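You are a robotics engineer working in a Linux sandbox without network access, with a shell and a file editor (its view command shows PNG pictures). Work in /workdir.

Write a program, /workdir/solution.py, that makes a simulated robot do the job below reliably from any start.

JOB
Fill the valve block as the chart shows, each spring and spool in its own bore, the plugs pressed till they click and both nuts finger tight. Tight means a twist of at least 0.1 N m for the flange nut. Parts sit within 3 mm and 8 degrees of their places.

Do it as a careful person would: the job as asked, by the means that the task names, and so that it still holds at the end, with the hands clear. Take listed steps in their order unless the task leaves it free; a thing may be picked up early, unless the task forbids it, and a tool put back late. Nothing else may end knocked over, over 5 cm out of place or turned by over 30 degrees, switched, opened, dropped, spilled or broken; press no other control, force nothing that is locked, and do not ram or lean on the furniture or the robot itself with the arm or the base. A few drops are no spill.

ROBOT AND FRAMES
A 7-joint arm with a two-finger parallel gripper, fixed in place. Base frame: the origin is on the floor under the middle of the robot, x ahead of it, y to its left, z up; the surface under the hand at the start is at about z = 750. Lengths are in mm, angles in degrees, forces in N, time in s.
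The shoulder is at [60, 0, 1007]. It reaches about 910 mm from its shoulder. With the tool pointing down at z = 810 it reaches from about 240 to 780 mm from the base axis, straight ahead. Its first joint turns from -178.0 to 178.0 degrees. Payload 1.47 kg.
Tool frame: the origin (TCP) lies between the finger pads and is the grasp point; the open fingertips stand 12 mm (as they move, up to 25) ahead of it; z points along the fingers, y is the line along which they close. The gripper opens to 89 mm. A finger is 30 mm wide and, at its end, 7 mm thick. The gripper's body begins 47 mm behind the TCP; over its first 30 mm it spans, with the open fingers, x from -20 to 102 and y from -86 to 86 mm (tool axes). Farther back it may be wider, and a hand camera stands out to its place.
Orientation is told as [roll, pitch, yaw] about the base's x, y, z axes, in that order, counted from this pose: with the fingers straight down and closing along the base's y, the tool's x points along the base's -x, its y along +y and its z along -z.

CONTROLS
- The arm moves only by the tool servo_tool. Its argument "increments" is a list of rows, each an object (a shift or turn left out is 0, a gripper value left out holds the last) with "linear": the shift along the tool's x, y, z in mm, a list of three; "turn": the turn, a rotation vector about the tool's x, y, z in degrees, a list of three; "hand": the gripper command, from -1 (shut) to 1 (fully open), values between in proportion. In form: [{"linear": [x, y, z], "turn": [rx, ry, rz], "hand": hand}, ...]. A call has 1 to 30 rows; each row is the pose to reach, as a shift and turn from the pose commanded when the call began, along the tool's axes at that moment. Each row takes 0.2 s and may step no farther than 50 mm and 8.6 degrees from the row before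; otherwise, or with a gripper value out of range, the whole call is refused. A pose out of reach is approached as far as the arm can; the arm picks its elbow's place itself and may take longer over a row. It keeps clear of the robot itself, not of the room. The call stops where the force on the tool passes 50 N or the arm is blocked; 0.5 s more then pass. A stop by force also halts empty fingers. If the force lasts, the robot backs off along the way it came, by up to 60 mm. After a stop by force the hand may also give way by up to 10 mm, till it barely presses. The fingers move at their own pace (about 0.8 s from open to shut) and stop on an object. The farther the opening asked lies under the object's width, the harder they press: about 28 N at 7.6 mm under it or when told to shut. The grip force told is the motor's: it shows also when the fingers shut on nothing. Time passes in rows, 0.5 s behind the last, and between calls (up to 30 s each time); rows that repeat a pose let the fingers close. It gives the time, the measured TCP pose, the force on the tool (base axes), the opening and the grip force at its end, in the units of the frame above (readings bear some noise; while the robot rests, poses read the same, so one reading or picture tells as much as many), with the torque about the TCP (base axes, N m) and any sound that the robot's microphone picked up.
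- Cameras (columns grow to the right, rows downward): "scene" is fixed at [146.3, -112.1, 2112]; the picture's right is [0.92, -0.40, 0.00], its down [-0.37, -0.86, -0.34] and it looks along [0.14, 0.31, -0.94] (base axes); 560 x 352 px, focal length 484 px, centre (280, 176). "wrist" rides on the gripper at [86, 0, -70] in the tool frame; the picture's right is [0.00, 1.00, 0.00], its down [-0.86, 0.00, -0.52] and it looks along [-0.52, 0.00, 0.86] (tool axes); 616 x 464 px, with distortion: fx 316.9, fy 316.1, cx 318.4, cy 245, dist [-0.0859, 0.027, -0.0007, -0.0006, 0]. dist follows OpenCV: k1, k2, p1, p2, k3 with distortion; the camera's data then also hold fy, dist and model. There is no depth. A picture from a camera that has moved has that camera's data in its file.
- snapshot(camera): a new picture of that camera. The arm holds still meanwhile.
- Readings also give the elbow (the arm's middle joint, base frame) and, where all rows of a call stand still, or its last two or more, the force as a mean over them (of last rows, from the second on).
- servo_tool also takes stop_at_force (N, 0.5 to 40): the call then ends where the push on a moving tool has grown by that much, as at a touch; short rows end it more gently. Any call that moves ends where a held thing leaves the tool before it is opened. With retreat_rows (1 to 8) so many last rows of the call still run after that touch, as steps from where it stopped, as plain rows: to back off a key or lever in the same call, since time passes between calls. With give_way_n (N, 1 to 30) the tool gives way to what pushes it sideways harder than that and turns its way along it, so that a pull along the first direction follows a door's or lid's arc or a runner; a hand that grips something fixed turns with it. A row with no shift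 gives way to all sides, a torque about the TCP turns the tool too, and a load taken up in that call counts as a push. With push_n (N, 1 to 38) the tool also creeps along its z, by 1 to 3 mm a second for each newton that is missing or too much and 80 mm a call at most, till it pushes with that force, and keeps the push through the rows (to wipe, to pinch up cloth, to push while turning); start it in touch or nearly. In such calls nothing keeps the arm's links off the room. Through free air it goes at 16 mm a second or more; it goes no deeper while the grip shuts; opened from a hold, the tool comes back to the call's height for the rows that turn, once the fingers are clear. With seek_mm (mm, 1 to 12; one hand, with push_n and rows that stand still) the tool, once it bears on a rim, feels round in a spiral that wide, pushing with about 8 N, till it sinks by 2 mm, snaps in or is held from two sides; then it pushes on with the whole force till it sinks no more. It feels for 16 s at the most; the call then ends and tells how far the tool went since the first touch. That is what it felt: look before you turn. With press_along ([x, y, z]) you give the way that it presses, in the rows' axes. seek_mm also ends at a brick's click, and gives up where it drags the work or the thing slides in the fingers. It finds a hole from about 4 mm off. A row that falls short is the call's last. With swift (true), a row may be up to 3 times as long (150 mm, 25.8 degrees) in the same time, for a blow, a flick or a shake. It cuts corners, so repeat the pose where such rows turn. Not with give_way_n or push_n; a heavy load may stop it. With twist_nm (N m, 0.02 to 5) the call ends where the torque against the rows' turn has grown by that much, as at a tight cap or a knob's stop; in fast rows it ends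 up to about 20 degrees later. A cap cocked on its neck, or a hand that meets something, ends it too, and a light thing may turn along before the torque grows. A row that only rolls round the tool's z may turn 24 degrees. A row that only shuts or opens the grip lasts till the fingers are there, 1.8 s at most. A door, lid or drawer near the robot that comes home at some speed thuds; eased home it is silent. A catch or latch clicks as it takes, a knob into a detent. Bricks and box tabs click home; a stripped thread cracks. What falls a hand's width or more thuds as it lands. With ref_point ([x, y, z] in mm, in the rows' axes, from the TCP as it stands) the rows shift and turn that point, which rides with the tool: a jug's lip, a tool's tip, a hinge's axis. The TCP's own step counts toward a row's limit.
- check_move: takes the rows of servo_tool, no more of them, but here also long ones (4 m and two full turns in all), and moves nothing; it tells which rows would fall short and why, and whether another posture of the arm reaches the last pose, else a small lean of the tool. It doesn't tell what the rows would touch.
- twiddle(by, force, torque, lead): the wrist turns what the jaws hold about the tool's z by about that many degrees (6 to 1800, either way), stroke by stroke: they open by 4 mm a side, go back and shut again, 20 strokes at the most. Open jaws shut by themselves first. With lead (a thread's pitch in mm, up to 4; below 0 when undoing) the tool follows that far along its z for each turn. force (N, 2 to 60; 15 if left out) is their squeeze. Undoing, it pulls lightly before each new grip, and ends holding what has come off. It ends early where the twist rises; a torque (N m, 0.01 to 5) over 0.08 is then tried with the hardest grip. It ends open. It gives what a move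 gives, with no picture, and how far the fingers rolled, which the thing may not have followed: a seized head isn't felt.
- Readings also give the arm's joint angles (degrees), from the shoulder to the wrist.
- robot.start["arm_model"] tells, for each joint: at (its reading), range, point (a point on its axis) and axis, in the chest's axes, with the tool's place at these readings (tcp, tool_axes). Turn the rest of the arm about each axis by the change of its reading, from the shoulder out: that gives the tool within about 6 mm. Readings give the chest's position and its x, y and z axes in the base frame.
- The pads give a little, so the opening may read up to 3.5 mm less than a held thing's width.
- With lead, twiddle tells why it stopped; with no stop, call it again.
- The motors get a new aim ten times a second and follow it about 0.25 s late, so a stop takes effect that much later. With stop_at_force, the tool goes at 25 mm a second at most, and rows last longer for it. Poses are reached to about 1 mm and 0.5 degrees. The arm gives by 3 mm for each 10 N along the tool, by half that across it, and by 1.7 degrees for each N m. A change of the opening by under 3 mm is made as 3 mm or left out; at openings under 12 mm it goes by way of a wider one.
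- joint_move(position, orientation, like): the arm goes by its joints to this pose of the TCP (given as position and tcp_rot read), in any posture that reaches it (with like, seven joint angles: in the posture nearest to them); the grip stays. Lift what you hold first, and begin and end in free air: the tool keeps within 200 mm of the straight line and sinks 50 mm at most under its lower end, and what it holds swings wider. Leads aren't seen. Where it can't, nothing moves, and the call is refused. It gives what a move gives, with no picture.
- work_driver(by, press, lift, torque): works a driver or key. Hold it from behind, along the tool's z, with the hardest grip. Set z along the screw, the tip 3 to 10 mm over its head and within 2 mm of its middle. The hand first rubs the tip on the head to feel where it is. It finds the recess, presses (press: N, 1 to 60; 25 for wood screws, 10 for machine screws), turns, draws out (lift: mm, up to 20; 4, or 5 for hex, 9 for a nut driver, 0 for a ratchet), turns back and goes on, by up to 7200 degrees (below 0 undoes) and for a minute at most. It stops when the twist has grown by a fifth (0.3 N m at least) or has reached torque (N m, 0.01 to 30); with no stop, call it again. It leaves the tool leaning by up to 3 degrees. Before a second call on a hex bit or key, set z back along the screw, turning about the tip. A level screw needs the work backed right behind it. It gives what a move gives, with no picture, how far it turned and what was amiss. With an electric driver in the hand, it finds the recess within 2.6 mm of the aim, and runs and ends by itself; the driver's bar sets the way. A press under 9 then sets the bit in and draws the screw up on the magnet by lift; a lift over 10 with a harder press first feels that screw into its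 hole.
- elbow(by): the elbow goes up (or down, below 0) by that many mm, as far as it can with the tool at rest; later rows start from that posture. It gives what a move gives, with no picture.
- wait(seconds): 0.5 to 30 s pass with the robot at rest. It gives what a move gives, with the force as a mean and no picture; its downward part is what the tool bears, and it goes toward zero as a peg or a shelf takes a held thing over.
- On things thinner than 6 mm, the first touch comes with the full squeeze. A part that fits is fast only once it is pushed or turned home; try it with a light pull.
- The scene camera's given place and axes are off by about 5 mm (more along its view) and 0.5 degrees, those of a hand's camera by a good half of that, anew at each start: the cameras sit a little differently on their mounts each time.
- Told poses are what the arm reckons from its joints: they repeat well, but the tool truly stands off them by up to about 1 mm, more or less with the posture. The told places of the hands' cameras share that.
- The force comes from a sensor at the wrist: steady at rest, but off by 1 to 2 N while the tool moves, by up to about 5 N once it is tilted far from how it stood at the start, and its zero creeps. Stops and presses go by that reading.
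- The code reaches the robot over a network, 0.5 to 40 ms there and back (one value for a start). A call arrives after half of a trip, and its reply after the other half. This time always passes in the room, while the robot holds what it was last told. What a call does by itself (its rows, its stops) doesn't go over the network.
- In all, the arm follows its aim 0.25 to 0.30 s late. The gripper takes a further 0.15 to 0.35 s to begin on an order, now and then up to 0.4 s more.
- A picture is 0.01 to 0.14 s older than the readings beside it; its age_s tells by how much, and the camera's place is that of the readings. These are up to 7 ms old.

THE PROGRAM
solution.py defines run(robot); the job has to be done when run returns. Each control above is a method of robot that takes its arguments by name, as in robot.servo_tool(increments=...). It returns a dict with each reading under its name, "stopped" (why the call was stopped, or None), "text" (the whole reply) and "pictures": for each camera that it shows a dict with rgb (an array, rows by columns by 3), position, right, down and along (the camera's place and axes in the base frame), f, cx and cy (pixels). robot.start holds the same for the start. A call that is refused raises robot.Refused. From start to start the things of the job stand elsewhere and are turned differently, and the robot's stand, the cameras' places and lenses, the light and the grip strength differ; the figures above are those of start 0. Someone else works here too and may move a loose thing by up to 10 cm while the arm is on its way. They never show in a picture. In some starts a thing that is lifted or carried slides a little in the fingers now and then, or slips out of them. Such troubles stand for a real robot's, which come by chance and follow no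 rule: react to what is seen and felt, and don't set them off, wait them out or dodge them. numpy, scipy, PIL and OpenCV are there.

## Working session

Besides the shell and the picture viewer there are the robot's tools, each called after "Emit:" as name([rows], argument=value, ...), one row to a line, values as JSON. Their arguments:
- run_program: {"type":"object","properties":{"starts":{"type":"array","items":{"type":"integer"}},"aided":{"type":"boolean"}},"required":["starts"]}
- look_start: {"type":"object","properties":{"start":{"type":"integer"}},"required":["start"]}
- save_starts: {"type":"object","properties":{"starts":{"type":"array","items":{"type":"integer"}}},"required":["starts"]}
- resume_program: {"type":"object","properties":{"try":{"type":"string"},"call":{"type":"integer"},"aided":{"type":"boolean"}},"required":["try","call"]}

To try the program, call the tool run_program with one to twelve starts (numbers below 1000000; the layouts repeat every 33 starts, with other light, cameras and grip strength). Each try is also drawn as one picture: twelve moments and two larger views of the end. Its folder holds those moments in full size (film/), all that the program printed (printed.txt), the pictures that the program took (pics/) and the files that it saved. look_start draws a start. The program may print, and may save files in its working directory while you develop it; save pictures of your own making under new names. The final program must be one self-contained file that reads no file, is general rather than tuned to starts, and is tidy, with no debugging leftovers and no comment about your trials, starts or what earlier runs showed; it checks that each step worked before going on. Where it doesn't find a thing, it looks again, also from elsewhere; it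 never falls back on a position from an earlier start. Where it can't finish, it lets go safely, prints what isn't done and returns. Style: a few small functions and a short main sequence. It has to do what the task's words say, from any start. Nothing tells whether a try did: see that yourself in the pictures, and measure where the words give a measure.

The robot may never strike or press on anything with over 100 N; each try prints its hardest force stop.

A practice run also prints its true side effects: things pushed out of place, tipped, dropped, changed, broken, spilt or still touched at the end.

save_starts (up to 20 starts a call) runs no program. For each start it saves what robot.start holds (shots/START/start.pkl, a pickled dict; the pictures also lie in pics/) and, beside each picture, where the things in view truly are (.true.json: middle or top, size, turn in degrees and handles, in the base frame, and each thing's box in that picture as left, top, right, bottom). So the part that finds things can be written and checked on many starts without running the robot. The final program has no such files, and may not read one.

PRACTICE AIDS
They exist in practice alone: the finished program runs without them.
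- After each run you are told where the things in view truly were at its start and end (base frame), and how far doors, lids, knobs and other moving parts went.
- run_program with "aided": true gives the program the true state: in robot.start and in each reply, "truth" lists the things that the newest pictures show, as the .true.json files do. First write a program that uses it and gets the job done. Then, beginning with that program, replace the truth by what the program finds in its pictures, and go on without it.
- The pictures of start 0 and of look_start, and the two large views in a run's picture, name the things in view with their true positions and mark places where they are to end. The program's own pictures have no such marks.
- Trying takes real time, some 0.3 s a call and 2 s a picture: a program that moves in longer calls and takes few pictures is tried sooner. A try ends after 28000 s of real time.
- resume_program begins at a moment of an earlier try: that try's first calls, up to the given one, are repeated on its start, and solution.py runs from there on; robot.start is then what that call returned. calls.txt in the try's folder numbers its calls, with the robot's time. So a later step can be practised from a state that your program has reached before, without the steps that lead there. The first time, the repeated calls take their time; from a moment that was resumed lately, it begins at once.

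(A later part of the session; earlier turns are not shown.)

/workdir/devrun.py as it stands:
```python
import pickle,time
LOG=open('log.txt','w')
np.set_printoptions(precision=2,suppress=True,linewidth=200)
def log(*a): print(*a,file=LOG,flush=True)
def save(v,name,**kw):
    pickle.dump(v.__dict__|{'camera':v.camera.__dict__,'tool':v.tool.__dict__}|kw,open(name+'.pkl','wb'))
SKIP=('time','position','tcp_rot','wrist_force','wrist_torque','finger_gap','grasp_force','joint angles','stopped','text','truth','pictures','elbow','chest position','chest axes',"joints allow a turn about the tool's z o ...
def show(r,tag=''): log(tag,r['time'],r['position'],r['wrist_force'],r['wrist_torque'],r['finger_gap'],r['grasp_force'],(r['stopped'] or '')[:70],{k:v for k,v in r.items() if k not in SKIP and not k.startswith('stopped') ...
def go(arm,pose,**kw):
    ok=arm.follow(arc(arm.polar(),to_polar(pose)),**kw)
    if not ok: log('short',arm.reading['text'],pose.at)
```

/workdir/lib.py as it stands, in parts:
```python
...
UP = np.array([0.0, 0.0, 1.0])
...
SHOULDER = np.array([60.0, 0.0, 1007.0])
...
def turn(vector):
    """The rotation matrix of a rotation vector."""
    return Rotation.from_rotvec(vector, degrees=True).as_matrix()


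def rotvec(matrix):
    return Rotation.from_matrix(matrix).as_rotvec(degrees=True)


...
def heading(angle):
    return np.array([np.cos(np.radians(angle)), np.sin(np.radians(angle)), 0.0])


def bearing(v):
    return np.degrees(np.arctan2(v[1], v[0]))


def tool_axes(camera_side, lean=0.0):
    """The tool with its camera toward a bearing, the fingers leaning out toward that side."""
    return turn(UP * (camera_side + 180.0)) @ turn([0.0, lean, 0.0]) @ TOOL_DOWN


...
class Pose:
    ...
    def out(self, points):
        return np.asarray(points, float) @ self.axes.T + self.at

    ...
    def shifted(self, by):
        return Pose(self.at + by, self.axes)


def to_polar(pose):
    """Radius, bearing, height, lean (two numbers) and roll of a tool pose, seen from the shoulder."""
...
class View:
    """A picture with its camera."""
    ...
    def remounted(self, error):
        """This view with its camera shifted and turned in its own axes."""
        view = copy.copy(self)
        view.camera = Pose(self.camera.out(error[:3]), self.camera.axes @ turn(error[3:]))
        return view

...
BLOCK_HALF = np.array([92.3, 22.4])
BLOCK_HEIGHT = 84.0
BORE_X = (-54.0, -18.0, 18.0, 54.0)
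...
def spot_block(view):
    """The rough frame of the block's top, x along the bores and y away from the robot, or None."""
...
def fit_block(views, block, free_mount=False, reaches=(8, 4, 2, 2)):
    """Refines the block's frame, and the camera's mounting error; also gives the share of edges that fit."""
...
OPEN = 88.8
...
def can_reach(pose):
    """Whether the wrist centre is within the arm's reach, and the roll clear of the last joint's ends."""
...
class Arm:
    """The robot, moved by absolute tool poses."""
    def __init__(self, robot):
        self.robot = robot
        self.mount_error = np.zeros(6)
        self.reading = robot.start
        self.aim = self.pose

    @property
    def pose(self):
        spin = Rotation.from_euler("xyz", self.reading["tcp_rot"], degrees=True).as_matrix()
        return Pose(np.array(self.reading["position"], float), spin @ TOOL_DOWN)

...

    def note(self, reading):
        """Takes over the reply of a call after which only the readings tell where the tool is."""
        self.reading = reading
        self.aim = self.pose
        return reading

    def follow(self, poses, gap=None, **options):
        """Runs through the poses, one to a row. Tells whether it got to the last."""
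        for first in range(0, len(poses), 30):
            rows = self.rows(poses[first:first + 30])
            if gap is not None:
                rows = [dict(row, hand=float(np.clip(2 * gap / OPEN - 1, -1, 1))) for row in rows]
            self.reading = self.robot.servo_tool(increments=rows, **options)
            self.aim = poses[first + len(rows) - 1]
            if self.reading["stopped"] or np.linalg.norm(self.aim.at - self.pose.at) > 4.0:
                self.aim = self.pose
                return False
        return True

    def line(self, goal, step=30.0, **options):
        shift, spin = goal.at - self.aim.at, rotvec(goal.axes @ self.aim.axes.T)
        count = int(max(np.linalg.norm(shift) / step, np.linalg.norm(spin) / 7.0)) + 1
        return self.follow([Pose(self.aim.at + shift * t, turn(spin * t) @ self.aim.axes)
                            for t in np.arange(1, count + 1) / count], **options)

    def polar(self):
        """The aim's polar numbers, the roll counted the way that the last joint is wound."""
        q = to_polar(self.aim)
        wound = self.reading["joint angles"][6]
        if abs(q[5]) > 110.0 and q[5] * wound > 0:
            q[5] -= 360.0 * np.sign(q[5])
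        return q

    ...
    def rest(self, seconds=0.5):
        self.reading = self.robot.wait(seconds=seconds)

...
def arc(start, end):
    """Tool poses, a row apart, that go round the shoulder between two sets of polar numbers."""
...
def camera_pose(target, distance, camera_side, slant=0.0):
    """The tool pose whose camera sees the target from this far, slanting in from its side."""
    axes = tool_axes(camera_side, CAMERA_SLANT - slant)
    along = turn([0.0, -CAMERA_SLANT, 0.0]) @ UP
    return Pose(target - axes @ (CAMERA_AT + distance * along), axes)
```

```bash
cd /workdir; python3 - <<'E'
s=open('src/c_arm.py').read()
a=s.index('    def note(self'); b=s.index('    def line(self')
s=s[:a]+'''    def note(self, reading):
        """Takes over the reply of a call after which only the readings tell where the tool is."""
        self.reading = reading
        self.aim, self.doubt = self.pose, 1.0
        return reading

    def follow(self, poses, gap=None, **options):
        """Runs through the poses, one to a row. Tells whether it got to the last."""
        for first in range(0, len(poses), 30):
            rows = self.rows(poses[first:first + 30])
            if gap is not None:
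                rows = [dict(row, hand=float(np.clip(2 * gap / OPEN - 1, -1, 1))) for row in rows]
            reading = self.robot.servo_tool(increments=rows, **options)
            if reading["stopped"] or "out of reach" in reading["text"]:
                self.note(reading)
                return False
            self.reading, goal = reading, poses[first + len(rows) - 1]
            self.doubt += 0.005 + (0.003 * np.linalg.norm(goal.at - self.aim.at)) ** 2
            trust = self.doubt / (self.doubt + 0.1)
            self.doubt *= 1.0 - trust
            twist = rotvec(self.pose.axes @ goal.axes.T)
            twist *= 1.0 if np.linalg.norm(twist) > 0.7 else 0.3
            self.aim = Pose(goal.at + trust * (self.pose.at - goal.at), turn(twist) @ goal.axes)
        return True

'''+s[b:]
s=s.replace("""        self.reading = robot.start
        self.aim = self.pose
""","""        self.note(robot.start)
""")
open('src/c_arm.py','w').write(s)
s=open('src/b_block.py').read()
s=s.replace("BLOCK_HEIGHT = 84.0","BLOCK_HEIGHT = 82.0")
open('src/b_block.py','w').write(s)
E
cat src/a_geom.py src/b_block.py src/c_arm.py > lib.py
cat > exp3.py <<'E'
def run(robot):
    arm=Arm(robot);t0=time.time()
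    TT={}
    def look():
        arm.rest();r=robot.snapshot(camera='wrist')
        v=View(r['pictures']['wrist']).remounted(arm.mount_error);v.tool,v.gap=arm.pose,arm.gap
        for t in r['truth']: TT[t['name'],tuple(t['centre'])]=t
        log(arm.reading['joint angles'],arm.reading['elbow'])
        return v
    log(arm.reading['joint angles'],arm.reading['elbow'])
    block=spot_block(View(robot.start['pictures']['scene']))
    q=arm.polar();q[0]=min(q[0],420);q[5]=0;q[2]=1100
    arm.follow(arc(arm.polar(),q))
    for a in (30,-20,80):
        if block is not None: break
        go(arm,camera_pose(SHOULDER*[1,1,0]+500*heading(a)+UP*750,480,a))
        block=spot_block(look());log('sweep',a,block is not None)
    back=bearing(block.axes[:,1])
    go(arm,camera_pose(block.at,270,back))
    v=[look()]
    block,_,qual=fit_block(v,spot_block(v[0]))
    for s,u in ((-90,-30),(-90,70),(90,0)):
        go(arm,Pose(block.out([u,0,125]),tool_axes(back+s)));v.append(look())
    block,m,qual=fit_block(v,block,True,(12,8,4,2,2));log(block.at,bearing(block.axes[:,0]),m,qual)
    back=bearing(block.axes[:,1])
    arm.mount_error=m
    v=[x.remounted(m) for x in v]
    for u,w in ((110,-140),(330,-140),(310,60),(110,60),(-90,60),(-300,60),(-310,-140),(-110,-140)):
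        p=camera_pose(block.out([u,w,-BLOCK_HEIGHT]),330,back)
        while not can_reach(p): p=p.shifted(-10*heading(bearing(p.at-SHOULDER))*np.sign(to_polar(p)[0]-400))
        go(arm,p)
        v.append(look())
    log(arm.reading['time'],time.time()-t0)
    pickle.dump(dict(views=[x.__dict__|{'camera':x.camera.__dict__,'tool':x.tool.__dict__} for x in v],block=block.__dict__,m=m,truth=list(TT.values())),open('survey.pkl','wb'))
E
cat lib.py devrun.py exp3.py > solution.py
```

```text
(no output)
```

Emit:
run_program(starts=[0,1,2,3,4,5,6,7,8,9,10,11], aided=true)

```text
start 0: the program ran to its end; ended at 50 s after 37 calls; force stops 0; side effects: none; picture: runs/009_start0/film.png
truly, at the start (base frame, mm): purple spring middle [476.0, 225.0, 761.0], turned -93.0 degrees; gold spool middle [366.0, 174.0, 771.0], turned 30.0 degrees; blue spring middle [224.0, 239.0, 763.0], turned -150.0 degrees; silver spool middle [520.0, 359.0, 769.0], turned -3.0 degrees; yellow spring middle [302.0, 179.0, 760.0], turned -73.0 degrees; red spool middle [105.0, 511.0, 772.0], turned -154.0 degrees; green spring middle [213.0, 585.0, 762.0], turned 117.0 degrees; black spool middle [235.0, 622.0, 770.0], turned -132.0 degrees; retaining bar middle [566.0, 120.0, 764.0], turned -45.0 degrees; bore plug middle [418.0, 145.0, 760.0], turned 114.0 degrees; bore plug middle [372.0, 261.0, 760.0], turned -113.0 degrees; bore plug middle [545.0, 222.0, 760.0], turned 75.0 degrees; bore plug middle [308.0, 273.0, 760.0], turned -157.0 degrees; flange nut middle [481.0, 103.0, 755.0], turned 161.0 degrees; flange nut middle [552.0, -56.0, 755.0], turned -79.0 degrees
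truly, at the end (base frame, mm): purple spring middle [476.0, 225.0, 761.0], turned -93.0 degrees; gold spool middle [366.0, 174.0, 771.0], turned 30.0 degrees; blue spring middle [224.0, 239.0, 763.0], turned -150.0 degrees; silver spool middle [520.0, 359.0, 769.0], turned -3.0 degrees; yellow spring middle [302.0, 179.0, 760.0], turned -73.0 degrees; red spool middle [105.0, 511.0, 772.0], turned -154.0 degrees; green spring middle [213.0, 585.0, 762.0], turned 117.0 degrees; black spool middle [235.0, 622.0, 770.0], turned -132.0 degrees; retaining bar middle [566.0, 120.0, 764.0], turned -45.0 degrees; bore plug middle [418.0, 145.0, 760.0], turned 114.0 degrees; bore plug middle [372.0, 261.0, 760.0], turned -113.0 degrees; bore plug middle [545.0, 222.0, 760.0], turned 75.0 degrees; bore plug middle [308.0, 273.0, 760.0], turned -157.0 degrees; flange nut middle [481.0, 103.0, 755.0], turned 161.0 degrees; valve chart middle [575.0, 515.0, 908.0], turned -51.0 degrees; seal kit middle [85.0, 594.0, 759.0], turned 41.0 degrees
truly, parts that move: blue mailer right inner wall turns from 90 (shut) to 0 (open) degrees: 0 at the start, 0 to 0 on the way, 0 at the end; blue mailer right wall top turns from 90 (shut) to 0 (open) degrees: 0 at the start, 0 to 0 on the way, 0 at the end; blue mailer right back ear turns from 90 (shut) to 0 (open) degrees: 0 at the start, 0 to 0 on the way, 0 at the end; blue mailer right outer wall turns from 90 (shut) to 0 (open) degrees: -0 at the start, -0 to -0 on the way, -0 at the end; blue mailer right front ear turns from 90 (shut) to 0 (open) degrees: -0 at the start, -0 to -0 on the way, -0 at the end

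start 1: the program ran to its end; ended at 51 s after 37 calls; force stops 0; side effects: none; picture: runs/009_start1/film.png
truly, at the start (base frame, mm): purple spring middle [203.0, 497.0, 761.0], turned 48.0 degrees; gold spool middle [502.0, 255.0, 771.0], turned 66.0 degrees; blue spring middle [344.0, 550.0, 763.0], turned -128.0 degrees; silver spool middle [418.0, 543.0, 769.0], turned 11.0 degrees; yellow spring middle [548.0, 199.0, 760.0], turned 76.0 degrees; red spool middle [391.0, 221.0, 772.0], turned 137.0 degrees; green spring middle [571.0, 53.0, 762.0], turned -47.0 degrees; black spool middle [511.0, 175.0, 770.0], turned 118.0 degrees; retaining bar middle [672.0, 85.0, 764.0], turned -45.0 degrees; bore plug middle [533.0, 92.0, 760.0], turned -54.0 degrees; bore plug middle [438.0, 212.0, 760.0], turned -172.0 degrees; bore plug middle [660.0, 301.0, 760.0], turned 50.0 degrees; bore plug middle [416.0, 128.0, 760.0], turned 146.0 degrees; flange nut middle [712.0, 200.0, 755.0], turned -169.0 degrees; flange nut middle [714.0, 127.0, 755.0], turned -136.0 degrees
truly, at the end (base frame, mm): purple spring middle [203.0, 497.0, 761.0], turned 48.0 degrees; gold spool middle [502.0, 255.0, 771.0], turned 66.0 degrees; blue spring middle [344.0, 550.0, 763.0], turned -128.0 degrees; silver spool middle [418.0, 543.0, 769.0], turned 11.0 degrees; yellow spring middle [548.0, 199.0, 760.0], turned 76.0 degrees; red spool middle [391.0, 221.0, 772.0], turned 137.0 degrees; green spring middle [571.0, 53.0, 762.0], turned -47.0 degrees; black spool middle [511.0, 175.0, 770.0], turned 118.0 degrees; retaining bar middle [672.0, 85.0, 764.0], turned -45.0 degrees; bore plug middle [533.0, 92.0, 760.0], turned -54.0 degrees; bore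 plug middle [438.0, 212.0, 760.0], turned -172.0 degrees; bore plug middle [660.0, 301.0, 760.0], turned 50.0 degrees; bore plug middle [416.0, 128.0, 760.0], turned 146.0 degrees; flange nut middle [712.0, 200.0, 755.0], turned -169.0 degrees; flange nut middle [714.0, 127.0, 755.0], turned -136.0 degrees; valve chart middle [633.0, 537.0, 908.0], turned -42.0 degrees

start 2: the program ran to its end; ended at 49 s after 37 calls; force stops 0; side effects: none; picture: runs/009_start2/film.png
truly, at the start (base frame, mm): purple spring middle [487.0, 14.0, 761.0], turned 51.0 degrees; gold spool middle [652.0, 102.0, 771.0], turned 60.0 degrees; blue spring middle [391.0, 38.0, 763.0], turned 90.0 degrees; silver spool middle [685.0, -8.0, 769.0], turned 132.0 degrees; yellow spring middle [608.0, -145.0, 766.0], turned -61.0 degrees; green spring middle [700.0, 256.0, 762.0], turned -147.0 degrees; black spool middle [405.0, -116.0, 770.0], turned 4.0 degrees; retaining bar middle [535.0, -265.0, 764.0], turned -90.0 degrees; bore plug middle [453.0, -383.0, 760.0], turned -29.0 degrees; bore plug middle [599.0, -299.0, 760.0], turned -29.0 degrees; bore plug middle [546.0, -34.0, 760.0], turned -55.0 degrees; bore plug middle [467.0, -325.0, 760.0], turned -45.0 degrees; flange nut middle [456.0, -45.0, 755.0], turned 71.0 degrees; flange nut middle [740.0, -251.0, 755.0], turned 129.0 degrees
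truly, at the end (base frame, mm): purple spring middle [487.0, 14.0, 761.0], turned 51.0 degrees; gold spool middle [652.0, 102.0, 771.0], turned 60.0 degrees; blue spring middle [391.0, 38.0, 763.0], turned 90.0 degrees; silver spool middle [685.0, -8.0, 769.0], turned 132.0 degrees; green spring middle [700.0, 256.0, 762.0], turned -147.0 degrees; black spool middle [405.0, -116.0, 770.0], turned 4.0 degrees; retaining bar middle [535.0, -265.0, 764.0], turned -90.0 degrees; bore plug middle [453.0, -383.0, 760.0], turned -29.0 degrees; bore plug middle [599.0, -299.0, 760.0], turned -29.0 degrees; bore plug middle [546.0, -34.0, 760.0], turned -55.0 degrees; bore plug middle [467.0, -325.0, 760.0], turned -45.0 degrees; flange nut middle [456.0, -45.0, 755.0], turned 71.0 degrees; flange nut middle [740.0, -251.0, 755.0], turned 129.0 degrees; seal kit middle [530.0, 410.0, 759.0], turned -4.0 degrees; valve chart middle [847.0, 49.0, 908.0], turned -85.0 degrees
truly, parts that move: blue mailer right inner wall turns from 90 (shut) to 0 (open) degrees: 0 at the start, 0 to 0 on the way, 0 at the end; blue mailer right wall top turns from 90 (shut) to 0 (open) degrees: 0 at the start, 0 to 0 on the way, 0 at the end; blue mailer right back ear turns from 90 (shut) to 0 (open) degrees: 0 at the start, 0 to 0 on the way, 0 at the end; blue mailer right front ear turns from 90 (shut) to 0 (open) degrees: -0 at the start, -0 to -0 on the way, -0 at the end; blue mailer right outer wall turns from 90 (shut) to 0 (open) degrees: -0 at the start, -0 to -0 on the way, -0 at the end

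start 3: the program ran to its end; ended at 49 s after 37 calls; force stops 0; side effects: none; picture: runs/009_start3/film.png
truly, at the start (base frame, mm): purple spring middle [338.0, 298.0, 761.0], turned -93.0 degrees; gold spool middle [413.0, 482.0, 771.0], turned 67.0 degrees; blue spring middle [401.0, 525.0, 763.0], turned 10.0 degrees; silver spool middle [568.0, 250.0, 769.0], turned 83.0 degrees; yellow spring middle [472.0, 227.0, 760.0], turned 166.0 degrees; red spool middle [389.0, 301.0, 772.0], turned -67.0 degrees; green spring middle [334.0, 576.0, 762.0], turned -169.0 degrees; black spool middle [495.0, 366.0, 758.0], turned 136.0 degrees; retaining bar middle [672.0, 156.0, 764.0], turned -45.0 degrees; bore plug middle [407.0, 360.0, 760.0], turned -114.0 degrees; bore plug middle [493.0, 120.0, 760.0], turned 139.0 degrees; bore plug middle [744.0, 221.0, 760.0], turned 123.0 degrees; bore plug middle [818.0, 180.0, 760.0], turned -23.0 degrees; flange nut middle [688.0, -37.0, 755.0], turned -26.0 degrees; flange nut middle [512.0, 262.0, 755.0], turned -72.0 degrees; seal kit middle [191.0, 629.0, 759.0], turned 41.0 degrees
truly, at the end (base frame, mm): purple spring middle [338.0, 298.0, 761.0], turned -93.0 degrees; gold spool middle [413.0, 482.0, 771.0], turned 67.0 degrees; blue spring middle [401.0, 525.0, 763.0], turned 10.0 degrees; silver spool middle [568.0, 250.0, 769.0], turned 83.0 degrees; yellow spring middle [472.0, 227.0, 760.0], turned 166.0 degrees; red spool middle [389.0, 301.0, 772.0], turned -67.0 degrees; green spring middle [334.0, 576.0, 762.0], turned -169.0 degrees; black spool middle [495.0, 366.0, 758.0], turned 136.0 degrees; retaining bar middle [672.0, 156.0, 764.0], turned -45.0 degrees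; bore plug middle [407.0, 360.0, 760.0], turned -114.0 degrees; bore plug middle [493.0, 120.0, 760.0], turned 139.0 degrees; bore plug middle [744.0, 221.0, 760.0], turned 123.0 degrees; bore plug middle [818.0, 180.0, 760.0], turned -23.0 degrees; flange nut middle [688.0, -37.0, 755.0], turned -26.0 degrees; flange nut middle [512.0, 262.0, 755.0], turned -72.0 degrees; valve chart middle [605.0, 580.0, 908.0], turned -47.0 degrees

start 4: the program ran to its end; ended at 48 s after 37 calls; force stops 0; side effects: none; picture: runs/009_start4/film.png
truly, at the start (base frame, mm): purple spring middle [393.0, 562.0, 761.0], turned 0.0 degrees; gold spool middle [206.0, 462.0, 775.0], turned 109.0 degrees; blue spring middle [4.0, 591.0, 763.0], turned -3.0 degrees; silver spool middle [469.0, 505.0, 769.0], turned -166.0 degrees; yellow spring middle [130.0, 759.0, 760.0], turned -129.0 degrees; red spool middle [257.0, 440.0, 772.0], turned 87.0 degrees; green spring middle [324.0, 573.0, 768.0], turned 166.0 degrees; black spool middle [209.0, 372.0, 770.0], turned -86.0 degrees; retaining bar middle [495.0, 262.0, 764.0], turned -45.0 degrees; bore plug middle [668.0, 476.0, 760.0], turned -113.0 degrees; bore plug middle [278.0, 387.0, 760.0], turned -148.0 degrees; bore plug middle [600.0, 163.0, 760.0], turned 135.0 degrees; bore plug middle [659.0, 260.0, 760.0], turned 109.0 degrees; flange nut middle [286.0, 596.0, 755.0], turned 160.0 degrees; flange nut middle [377.0, 238.0, 755.0], turned -46.0 degrees; valve chart middle [517.0, 695.0, 908.0], turned -41.0 degrees
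truly, at the end (base frame, mm): purple spring middle [393.0, 562.0, 761.0], turned 0.0 degrees; gold spool middle [206.0, 462.0, 775.0], turned 109.0 degrees; blue spring middle [4.0, 591.0, 763.0], turned -3.0 degrees; silver spool middle [469.0, 505.0, 769.0], turned -166.0 degrees; yellow spring middle [130.0, 759.0, 760.0], turned -129.0 degrees; red spool middle [257.0, 440.0, 772.0], turned 87.0 degrees; green spring middle [324.0, 573.0, 768.0], turned 166.0 degrees; black spool middle [209.0, 372.0, 770.0], turned -86.0 degrees; retaining bar middle [495.0, 262.0, 764.0], turned -45.0 degrees; bore plug middle [668.0, 476.0, 760.0], turned -113.0 degrees; bore plug middle [278.0, 387.0, 760.0], turned -148.0 degrees; bore plug middle [659.0, 260.0, 760.0], turned 109.0 degrees; flange nut middle [286.0, 596.0, 755.0], turned 160.0 degrees; flange nut middle [377.0, 238.0, 755.0], turned -46.0 degrees; seal kit middle [14.0, 735.0, 759.0], turned 41.0 degrees; valve chart middle [517.0, 695.0, 908.0], turned -41.0 degrees
truly, parts that move: blue mailer right inner wall turns from 90 (shut) to 0 (open) degrees: 0 at the start, 0 to 0 on the way, 0 at the end

start 5: the program ran to its end; ended at 48 s after 37 calls; force stops 0; side effects: none; picture: runs/009_start5/film.png
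truly, at the start (base frame, mm): purple spring middle [222.0, 503.0, 761.0], turned 141.0 degrees; gold spool middle [534.0, 325.0, 771.0], turned 150.0 degrees; blue spring middle [286.0, 403.0, 763.0], turned -46.0 degrees; silver spool middle [612.0, 277.0, 769.0], turned 36.0 degrees; yellow spring middle [498.0, 549.0, 760.0], turned -23.0 degrees; red spool middle [311.0, 384.0, 772.0], turned -49.0 degrees; green spring middle [422.0, 272.0, 762.0], turned -68.0 degrees; black spool middle [232.0, 554.0, 770.0], turned -150.0 degrees; retaining bar middle [707.0, 191.0, 764.0], turned -45.0 degrees; bore plug middle [514.0, 195.0, 760.0], turned 45.0 degrees; bore plug middle [730.0, 358.0, 760.0], turned -142.0 degrees; bore plug middle [752.0, 243.0, 760.0], turned -149.0 degrees; bore plug middle [719.0, 296.0, 760.0], turned 54.0 degrees; flange nut middle [480.0, 382.0, 755.0], turned 58.0 degrees; flange nut middle [834.0, 199.0, 755.0], turned 31.0 degrees; seal kit middle [226.0, 665.0, 759.0], turned 41.0 degrees
truly, at the end (base frame, mm): purple spring middle [222.0, 503.0, 761.0], turned 141.0 degrees; gold spool middle [534.0, 325.0, 771.0], turned 150.0 degrees; blue spring middle [286.0, 403.0, 763.0], turned -46.0 degrees; silver spool middle [612.0, 277.0, 769.0], turned 36.0 degrees; yellow spring middle [498.0, 549.0, 760.0], turned -23.0 degrees; red spool middle [311.0, 384.0, 772.0], turned -49.0 degrees; green spring middle [422.0, 272.0, 762.0], turned -68.0 degrees; black spool middle [232.0, 554.0, 770.0], turned -150.0 degrees; retaining bar middle [707.0, 191.0, 764.0], turned -45.0 degrees; bore plug middle [514.0, 195.0, 760.0], turned 45.0 degrees; bore plug middle [730.0, 358.0, 760.0], turned -142.0 degrees; bore plug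 middle [752.0, 243.0, 760.0], turned -149.0 degrees; bore plug middle [719.0, 296.0, 760.0], turned 54.0 degrees; flange nut middle [480.0, 382.0, 755.0], turned 58.0 degrees; flange nut middle [834.0, 199.0, 755.0], turned 31.0 degrees; seal kit middle [226.0, 665.0, 759.0], turned 41.0 degrees
truly, parts that move: blue mailer right inner wall turns from 90 (shut) to 0 (open) degrees: 0 at the start, 0 to 0 on the way, 0 at the end

start 6: the program ran to its end; ended at 51 s after 37 calls; force stops 0; side effects: none; picture: runs/009_start6/film.png
truly, at the start (base frame, mm): purple spring middle [531.0, 271.0, 761.0], turned -117.0 degrees; gold spool middle [524.0, 231.0, 771.0], turned -83.0 degrees; blue spring middle [566.0, 259.0, 758.0], turned -91.0 degrees; silver spool middle [393.0, 632.0, 769.0], turned 177.0 degrees; yellow spring middle [488.0, 215.0, 760.0], turned -135.0 degrees; red spool middle [447.0, 230.0, 772.0], turned 21.0 degrees; green spring middle [410.0, 346.0, 762.0], turned -179.0 degrees; black spool middle [599.0, 93.0, 770.0], turned -40.0 degrees; retaining bar middle [535.0, 35.0, 764.0], turned -90.0 degrees; bore plug middle [510.0, 175.0, 760.0], turned 154.0 degrees; bore plug middle [406.0, 12.0, 760.0], turned 167.0 degrees; bore plug middle [616.0, -61.0, 760.0], turned 115.0 degrees; bore plug middle [719.0, 88.0, 760.0], turned -2.0 degrees; flange nut middle [467.0, 330.0, 755.0], turned -152.0 degrees; flange nut middle [568.0, 309.0, 755.0], turned 137.0 degrees
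truly, at the end (base frame, mm): purple spring middle [531.0, 271.0, 761.0], turned -117.0 degrees; gold spool middle [524.0, 231.0, 771.0], turned -83.0 degrees; blue spring middle [566.0, 259.0, 758.0], turned -91.0 degrees; silver spool middle [393.0, 632.0, 769.0], turned 177.0 degrees; yellow spring middle [488.0, 215.0, 760.0], turned -135.0 degrees; red spool middle [447.0, 230.0, 772.0], turned 21.0 degrees; green spring middle [410.0, 346.0, 762.0], turned -179.0 degrees; black spool middle [599.0, 93.0, 770.0], turned -40.0 degrees; retaining bar middle [535.0, 35.0, 764.0], turned -90.0 degrees; bore plug middle [510.0, 175.0, 760.0], turned 154.0 degrees; bore plug middle [406.0, 12.0, 760.0], turned 167.0 degrees; bore plug middle [616.0, -61.0, 760.0], turned 115.0 degrees; bore plug middle [719.0, 88.0, 760.0], turned -2.0 degrees; flange nut middle [467.0, 330.0, 755.0], turned -152.0 degrees; flange nut middle [568.0, 309.0, 755.0], turned 137.0 degrees; valve chart middle [807.0, 364.0, 908.0], turned -69.0 degrees
truly, parts that move: blue mailer right inner wall turns from 90 (shut) to 0 (open) degrees: 0 at the start, 0 to 0 on the way, 0 at the end

start 7: the program ran to its end; ended at 52 s after 37 calls; force stops 0; side effects: none; picture: runs/009_start7/film.png
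truly, at the start (base frame, mm): gold spool middle [365.0, 329.0, 771.0], turned 122.0 degrees; blue spring middle [473.0, 244.0, 763.0], turned 128.0 degrees; silver spool middle [421.0, 141.0, 769.0], turned 41.0 degrees; yellow spring middle [427.0, 269.0, 760.0], turned -109.0 degrees; red spool middle [583.0, 421.0, 772.0], turned -73.0 degrees; green spring middle [351.0, 377.0, 762.0], turned -58.0 degrees; black spool middle [346.0, 498.0, 770.0], turned -161.0 degrees; retaining bar middle [485.0, -15.0, 764.0], turned -90.0 degrees; bore plug middle [629.0, 213.0, 760.0], turned 140.0 degrees; bore plug middle [324.0, 110.0, 760.0], turned -89.0 degrees; bore plug middle [364.0, -173.0, 760.0], turned -148.0 degrees; bore plug middle [568.0, 26.0, 760.0], turned -46.0 degrees; flange nut middle [644.0, 114.0, 755.0], turned -40.0 degrees; flange nut middle [396.0, 43.0, 755.0], turned 16.0 degrees
truly, at the end (base frame, mm): purple spring middle [646.0, 351.0, 761.0], turned -56.0 degrees; gold spool middle [365.0, 329.0, 771.0], turned 122.0 degrees; blue spring middle [473.0, 244.0, 763.0], turned 128.0 degrees; silver spool middle [421.0, 141.0, 769.0], turned 41.0 degrees; yellow spring middle [427.0, 269.0, 760.0], turned -109.0 degrees; red spool middle [583.0, 421.0, 772.0], turned -73.0 degrees; green spring middle [351.0, 377.0, 762.0], turned -58.0 degrees; black spool middle [346.0, 498.0, 770.0], turned -161.0 degrees; retaining bar middle [485.0, -15.0, 764.0], turned -90.0 degrees; bore plug middle [629.0, 213.0, 760.0], turned 140.0 degrees; bore plug middle [324.0, 110.0, 760.0], turned -89.0 degrees; bore plug middle [364.0, -173.0, 760.0], turned -148.0 degrees; bore plug middle [568.0, 26.0, 760.0], turned -46.0 degrees; flange nut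 middle [644.0, 114.0, 755.0], turned -40.0 degrees; flange nut middle [396.0, 43.0, 755.0], turned 16.0 degrees; seal kit middle [480.0, 660.0, 759.0], turned -4.0 degrees
truly, parts that move: blue mailer right inner wall turns from 90 (shut) to 0 (open) degrees: 0 at the start, 0 to 0 on the way, 0 at the end; blue mailer right wall top turns from 90 (shut) to 0 (open) degrees: 0 at the start, 0 to 0 on the way, 0 at the end; blue mailer right back ear turns from 90 (shut) to 0 (open) degrees: 0 at the start, 0 to 0 on the way, 0 at the end; blue mailer right front ear turns from 90 (shut) to 0 (open) degrees: -0 at the start, -0 to -0 on the way, -0 at the end; blue mailer right outer wall turns from 90 (shut) to 0 (open) degrees: -0 at the start, -0 to -0 on the way, -0 at the end

start 8: the program ran to its end; ended at 48 s after 37 calls; force stops 0; side effects: none; picture: runs/009_start8/film.png
truly, at the start (base frame, mm): purple spring middle [386.0, 298.0, 761.0], turned 4.0 degrees; gold spool middle [223.0, 562.0, 771.0], turned -159.0 degrees; blue spring middle [471.0, 294.0, 763.0], turned 33.0 degrees; silver spool middle [179.0, 494.0, 769.0], turned 79.0 degrees; yellow spring middle [325.0, 487.0, 760.0], turned -71.0 degrees; red spool middle [453.0, 471.0, 772.0], turned -121.0 degrees; green spring middle [662.0, 202.0, 762.0], turned 132.0 degrees; black spool middle [253.0, 322.0, 770.0], turned 156.0 degrees; retaining bar middle [636.0, 120.0, 764.0], turned -45.0 degrees; bore plug middle [333.0, 229.0, 760.0], turned -160.0 degrees; bore plug middle [568.0, 422.0, 760.0], turned -28.0 degrees; bore plug middle [663.0, -34.0, 760.0], turned 153.0 degrees; bore plug middle [530.0, 231.0, 760.0], turned -173.0 degrees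; flange nut middle [442.0, 208.0, 755.0], turned -161.0 degrees; flange nut middle [408.0, 241.0, 755.0], turned 38.0 degrees; seal kit middle [156.0, 594.0, 759.0], turned 41.0 degrees
truly, at the end (base frame, mm): purple spring middle [386.0, 298.0, 761.0], turned 4.0 degrees; gold spool middle [223.0, 562.0, 771.0], turned -159.0 degrees; blue spring middle [471.0, 294.0, 763.0], turned 33.0 degrees; silver spool middle [179.0, 494.0, 769.0], turned 79.0 degrees; yellow spring middle [325.0, 487.0, 760.0], turned -71.0 degrees; red spool middle [453.0, 471.0, 772.0], turned -121.0 degrees; green spring middle [662.0, 202.0, 762.0], turned 132.0 degrees; black spool middle [253.0, 322.0, 770.0], turned 156.0 degrees; retaining bar middle [636.0, 120.0, 764.0], turned -45.0 degrees; bore plug middle [333.0, 229.0, 760.0], turned -160.0 degrees; bore plug middle [568.0, 422.0, 760.0], turned -28.0 degrees; bore plug middle [663.0, -34.0, 760.0], turned 153.0 degrees; bore plug middle [530.0, 231.0, 760.0], turned -173.0 degrees; flange nut middle [442.0, 208.0, 755.0], turned -161.0 degrees; flange nut middle [408.0, 241.0, 755.0], turned 38.0 degrees; seal kit middle [156.0, 594.0, 759.0], turned 41.0 degrees

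start 9: the program ran to its end; ended at 52 s after 37 calls; force stops 0; side effects: none; picture: runs/009_start9/film.png
truly, at the start (base frame, mm): purple spring middle [419.0, 271.0, 761.0], turned 63.0 degrees; gold spool middle [440.0, 457.0, 771.0], turned -72.0 degrees; blue spring middle [499.0, 190.0, 763.0], turned 75.0 degrees; silver spool middle [366.0, 291.0, 769.0], turned -72.0 degrees; yellow spring middle [410.0, 613.0, 760.0], turned -166.0 degrees; red spool middle [463.0, 516.0, 772.0], turned 154.0 degrees; green spring middle [480.0, 340.0, 762.0], turned 114.0 degrees; black spool middle [515.0, 300.0, 770.0], turned -138.0 degrees; retaining bar middle [707.0, 120.0, 764.0], turned -45.0 degrees; bore plug middle [650.0, 73.0, 760.0], turned 99.0 degrees; bore plug middle [706.0, 336.0, 760.0], turned -115.0 degrees; bore plug middle [551.0, 201.0, 760.0], turned -61.0 degrees; bore plug middle [743.0, 181.0, 760.0], turned 109.0 degrees; flange nut middle [615.0, 205.0, 755.0], turned -43.0 degrees; flange nut middle [644.0, 393.0, 755.0], turned 20.0 degrees
truly, at the end (base frame, mm): purple spring middle [419.0, 271.0, 761.0], turned 63.0 degrees; gold spool middle [440.0, 457.0, 771.0], turned -72.0 degrees; blue spring middle [499.0, 190.0, 763.0], turned 75.0 degrees; silver spool middle [366.0, 291.0, 769.0], turned -72.0 degrees; yellow spring middle [410.0, 613.0, 760.0], turned -166.0 degrees; red spool middle [463.0, 516.0, 772.0], turned 154.0 degrees; green spring middle [480.0, 340.0, 762.0], turned 114.0 degrees; black spool middle [515.0, 300.0, 770.0], turned -138.0 degrees; retaining bar middle [707.0, 120.0, 764.0], turned -45.0 degrees; bore plug middle [650.0, 73.0, 760.0], turned 99.0 degrees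; bore plug middle [706.0, 336.0, 760.0], turned -115.0 degrees; bore plug middle [551.0, 201.0, 760.0], turned -61.0 degrees; bore plug middle [743.0, 181.0, 760.0], turned 109.0 degrees; flange nut middle [615.0, 205.0, 755.0], turned -43.0 degrees; flange nut middle [644.0, 393.0, 755.0], turned 20.0 degrees; valve chart middle [681.0, 562.0, 908.0], turned -41.0 degrees
truly, parts that move: blue mailer right inner wall turns from 90 (shut) to 0 (open) degrees: 0 at the start, 0 to 0 on the way, 0 at the end; blue mailer right wall top turns from 90 (shut) to 0 (open) degrees: 0 at the start, 0 to 0 on the way, 0 at the end

start 10: the program ran to its end; ended at 51 s after 37 calls; force stops 0; side effects: none; picture: runs/009_start10/film.png
truly, at the start (base frame, mm): purple spring middle [513.0, 224.0, 761.0], turned 108.0 degrees; gold spool middle [615.0, 209.0, 771.0], turned 96.0 degrees; blue spring middle [546.0, 283.0, 763.0], turned -161.0 degrees; silver spool middle [530.0, 542.0, 769.0], turned 16.0 degrees; yellow spring middle [290.0, 507.0, 760.0], turned -30.0 degrees; red spool middle [456.0, 522.0, 772.0], turned 25.0 degrees; green spring middle [321.0, 343.0, 762.0], turned 138.0 degrees; black spool middle [482.0, 278.0, 770.0], turned -81.0 degrees; retaining bar middle [707.0, 120.0, 764.0], turned -45.0 degrees; bore plug middle [437.0, 254.0, 760.0], turned 86.0 degrees; bore plug middle [469.0, 442.0, 760.0], turned 105.0 degrees; bore plug middle [723.0, 1.0, 760.0], turned 168.0 degrees; bore plug middle [611.0, 125.0, 760.0], turned -63.0 degrees; flange nut middle [847.0, 23.0, 755.0], turned -4.0 degrees; flange nut middle [540.0, 130.0, 755.0], turned 162.0 degrees
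truly, at the end (base frame, mm): purple spring middle [513.0, 224.0, 761.0], turned 108.0 degrees; gold spool middle [615.0, 209.0, 771.0], turned 96.0 degrees; blue spring middle [546.0, 283.0, 763.0], turned -161.0 degrees; silver spool middle [530.0, 542.0, 769.0], turned 16.0 degrees; yellow spring middle [290.0, 507.0, 760.0], turned -30.0 degrees; red spool middle [456.0, 522.0, 772.0], turned 25.0 degrees; green spring middle [321.0, 343.0, 762.0], turned 138.0 degrees; black spool middle [482.0, 278.0, 770.0], turned -81.0 degrees; retaining bar middle [707.0, 120.0, 764.0], turned -45.0 degrees; bore plug middle [437.0, 254.0, 760.0], turned 86.0 degrees; bore plug middle [469.0, 442.0, 760.0], turned 105.0 degrees; bore plug middle [611.0, 125.0, 760.0], turned -63.0 degrees; flange nut middle [540.0, 130.0, 755.0], turned 162.0 degrees; valve chart middle [783.0, 401.0, 908.0], turned -37.0 degrees; seal kit middle [226.0, 594.0, 759.0], turned 41.0 degrees
truly, parts that move: blue mailer right inner wall turns from 90 (shut) to 0 (open) degrees: 0 at the start, 0 to 0 on the way, 0 at the end

start 11: the program ran to its end; ended at 50 s after 37 calls; force stops 0; side effects: none; picture: runs/009_start11/film.png
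truly, at the start (base frame, mm): purple spring middle [480.0, 242.0, 761.0], turned -146.0 degrees; gold spool middle [506.0, 457.0, 777.0], turned 137.0 degrees; blue spring middle [476.0, 582.0, 763.0], turned -134.0 degrees; silver spool middle [331.0, 628.0, 769.0], turned -124.0 degrees; yellow spring middle [699.0, 444.0, 760.0], turned -122.0 degrees; red spool middle [275.0, 442.0, 772.0], turned -64.0 degrees; green spring middle [312.0, 663.0, 762.0], turned 127.0 degrees; black spool middle [479.0, 379.0, 770.0], turned 149.0 degrees; retaining bar middle [707.0, 191.0, 764.0], turned -45.0 degrees; bore plug middle [640.0, 476.0, 760.0], turned 170.0 degrees; bore plug middle [729.0, 404.0, 760.0], turned -19.0 degrees; bore plug middle [528.0, 298.0, 760.0], turned -86.0 degrees; bore plug middle [510.0, 180.0, 760.0], turned -22.0 degrees; flange nut middle [615.0, 271.0, 755.0], turned 133.0 degrees; flange nut middle [604.0, 168.0, 755.0], turned -179.0 degrees
truly, at the end (base frame, mm): purple spring middle [480.0, 242.0, 761.0], turned -146.0 degrees; gold spool middle [506.0, 457.0, 777.0], turned 137.0 degrees; blue spring middle [476.0, 582.0, 763.0], turned -134.0 degrees; silver spool middle [331.0, 628.0, 769.0], turned -124.0 degrees; yellow spring middle [699.0, 444.0, 760.0], turned -122.0 degrees; red spool middle [275.0, 442.0, 772.0], turned -64.0 degrees; green spring middle [312.0, 663.0, 762.0], turned 127.0 degrees; black spool middle [479.0, 379.0, 770.0], turned 149.0 degrees; retaining bar middle [707.0, 191.0, 764.0], turned -45.0 degrees; bore plug middle [640.0, 476.0, 760.0], turned 170.0 degrees; bore plug middle [729.0, 404.0, 760.0], turned -19.0 degrees; bore plug middle [528.0, 298.0, 760.0], turned -86.0 degrees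; bore plug middle [510.0, 180.0, 760.0], turned -22.0 degrees; flange nut middle [615.0, 271.0, 755.0], turned 133.0 degrees; flange nut middle [604.0, 168.0, 755.0], turned -179.0 degrees; seal kit middle [226.0, 665.0, 759.0], turned 41.0 degrees
truly, parts that move: blue mailer right inner wall turns from 90 (shut) to 0 (open) degrees: 0 at the start, 0 to 0 on the way, 0 at the end
```

```bash
cd /workdir; for d in $(ls -d runs/009*/); do echo $d $(grep -c short ${d}log.txt) $(grep -c sweep ${d}log.txt) $(grep -E '^\[[^,]*\] -' ${d}log.txt | cut -c1-100) $(tail -1 ${d}log.txt); done; cat runs/009_start1/log.txt
```

```text
runs/009_start0/ 0 0 [459.51 331.06 831.39] -44.961884269261816 [-0.44 1.1 -0.33 -0.18 0.33 0.27] 0.9090909090909091 50.4 52.35304260253906
runs/009_start1/ 0 0 [566.13 296.22 831.68] -44.98623502500025 [ 1.55 2. -4.42 0.06 -0. -0. ] 0.9292929292929293 51.4 54.40088415145874
runs/009_start10/ 0 0 [601.68 330.97 829.92] -45.19468804266347 [ 0.22 2.83 1.77 0.16 -0.4 0.01] 0.9217171717171717 50.8 53.31263995170593
runs/009_start11/ 0 0 [601.02 403.05 832.15] -44.964740993752876 [ 1.57 0.06 2.31 -0.04 0.01 0.01] 0.8901515151515151 49.6 52.58819270133972
runs/009_start2/ 0 0 [609.82 -40.16 830.76] -89.79745905394857 [-4.36 1.31 3.81 0.23 0.08 0.24] 0.9078282828282829 49.0 53.592594385147095
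runs/009_start3/ 0 0 [565.53 368.04 832.05] -44.999752222226505 [-0.46 -0.44 3.38 -0.24 0.3 0.03] 0.8914141414141414 49.3 50.88217568397522
runs/009_start4/ 0 0 [389.06 473.41 832.92] -45.08949356778538 [ 1.7 -0.06 0.61 0.2 0.16 0.16] 0.9179292929292929 48.2 50.24430823326111
runs/009_start5/ 0 0 [601.22 403.15 831.52] -45.03122078606275 [-0.23 -2.02 0.35 -0.33 0.38 0.1 ] 0.9204545454545454 47.8 50.95451831817627
runs/009_start6/ 0 0 [609.79 260.37 831.59] -89.89695249419088 [ 3.79 1.87 2.47 0.02 -0.48 0.1 ] 0.9191919191919192 51.2 55.443997859954834
runs/009_start7/ 0 0 [558.98 210.26 831.73] -89.8067684759495 [-0.49 4.44 -0.88 0.05 0.02 -0.18] 0.9305555555555556 51.6 53.552454710006714
runs/009_start8/ 0 0 [529.6 332.05 830.95] -44.95011793319802 [-3.05 2.58 -1.29 0.01 -0.15 -0.07] 0.9191919191919192 47.7 50.83931517601013
runs/009_start9/ 0 0 [601.3 332.55 831.67] -44.879020511990554 [-1.16 1.84 -1.67 -0.04 0.05 -0.17] 0.8964646464646465 51.7 52.70134401321411
[-99.6, -57.3, 49.2, 120.8, 40.5, 101.2, 121.9] [136.9, 218.0, 1194.0]
[-37.3, -5.1, 64.2, 125.7, 28.2, 29.1, -38.5] [86.0, 40.0, 1300.8]
[-0.5, 27.9, 42.8, 89.8, -19.7, 70.0, 90.7] [231.0, 34.0, 1247.9]
[-3.9, 33.2, 38.6, 80.9, -20.9, 73.0, 81.2] [257.0, 20.2, 1230.1]
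[-18.4, 45.3, 71.9, 85.7, -43.1, 80.3, -79.2] [283.9, -22.0, 1201.0]
[566.13 296.22 831.68] -44.98623502500025 [ 1.55  2.   -4.42  0.06 -0.   -0.  ] 0.9292929292929293
[-104.5, 38.3, 113.2, 140.2, -29.9, 33.3, -17.2] [64.9, -171.9, 1249.9]
[-74.2, 46.0, 78.3, 101.7, -27.8, 47.4, -38.5] [169.0, -196.1, 1202.9]
[-31.2, 56.2, 61.1, 65.9, -33.5, 53.7, -27.7] [304.0, -93.9, 1149.0]
[-40.1, 36.1, 68.7, 104.9, -34.1, 34.7, -5.3] [234.9, -84.0, 1232.9]
[-32.3, 19.9, 73.7, 120.0, -33.4, 25.8, 16.7] [183.0, -17.9, 1278.1]
[3.9, 18.0, 60.6, 114.1, -45.2, 33.0, 47.7] [171.8, 53.0, 1278.0]
[28.2, -35.7, 44.5, 151.8, 22.0, 27.8, 11.1] [-80.9, -34.0, 1267.0]
[27.9, -35.6, 11.7, 158.6, 22.0, 27.0, -22.8] [-59.1, -51.1, 1274.9]
51.4 54.40088415145874
```

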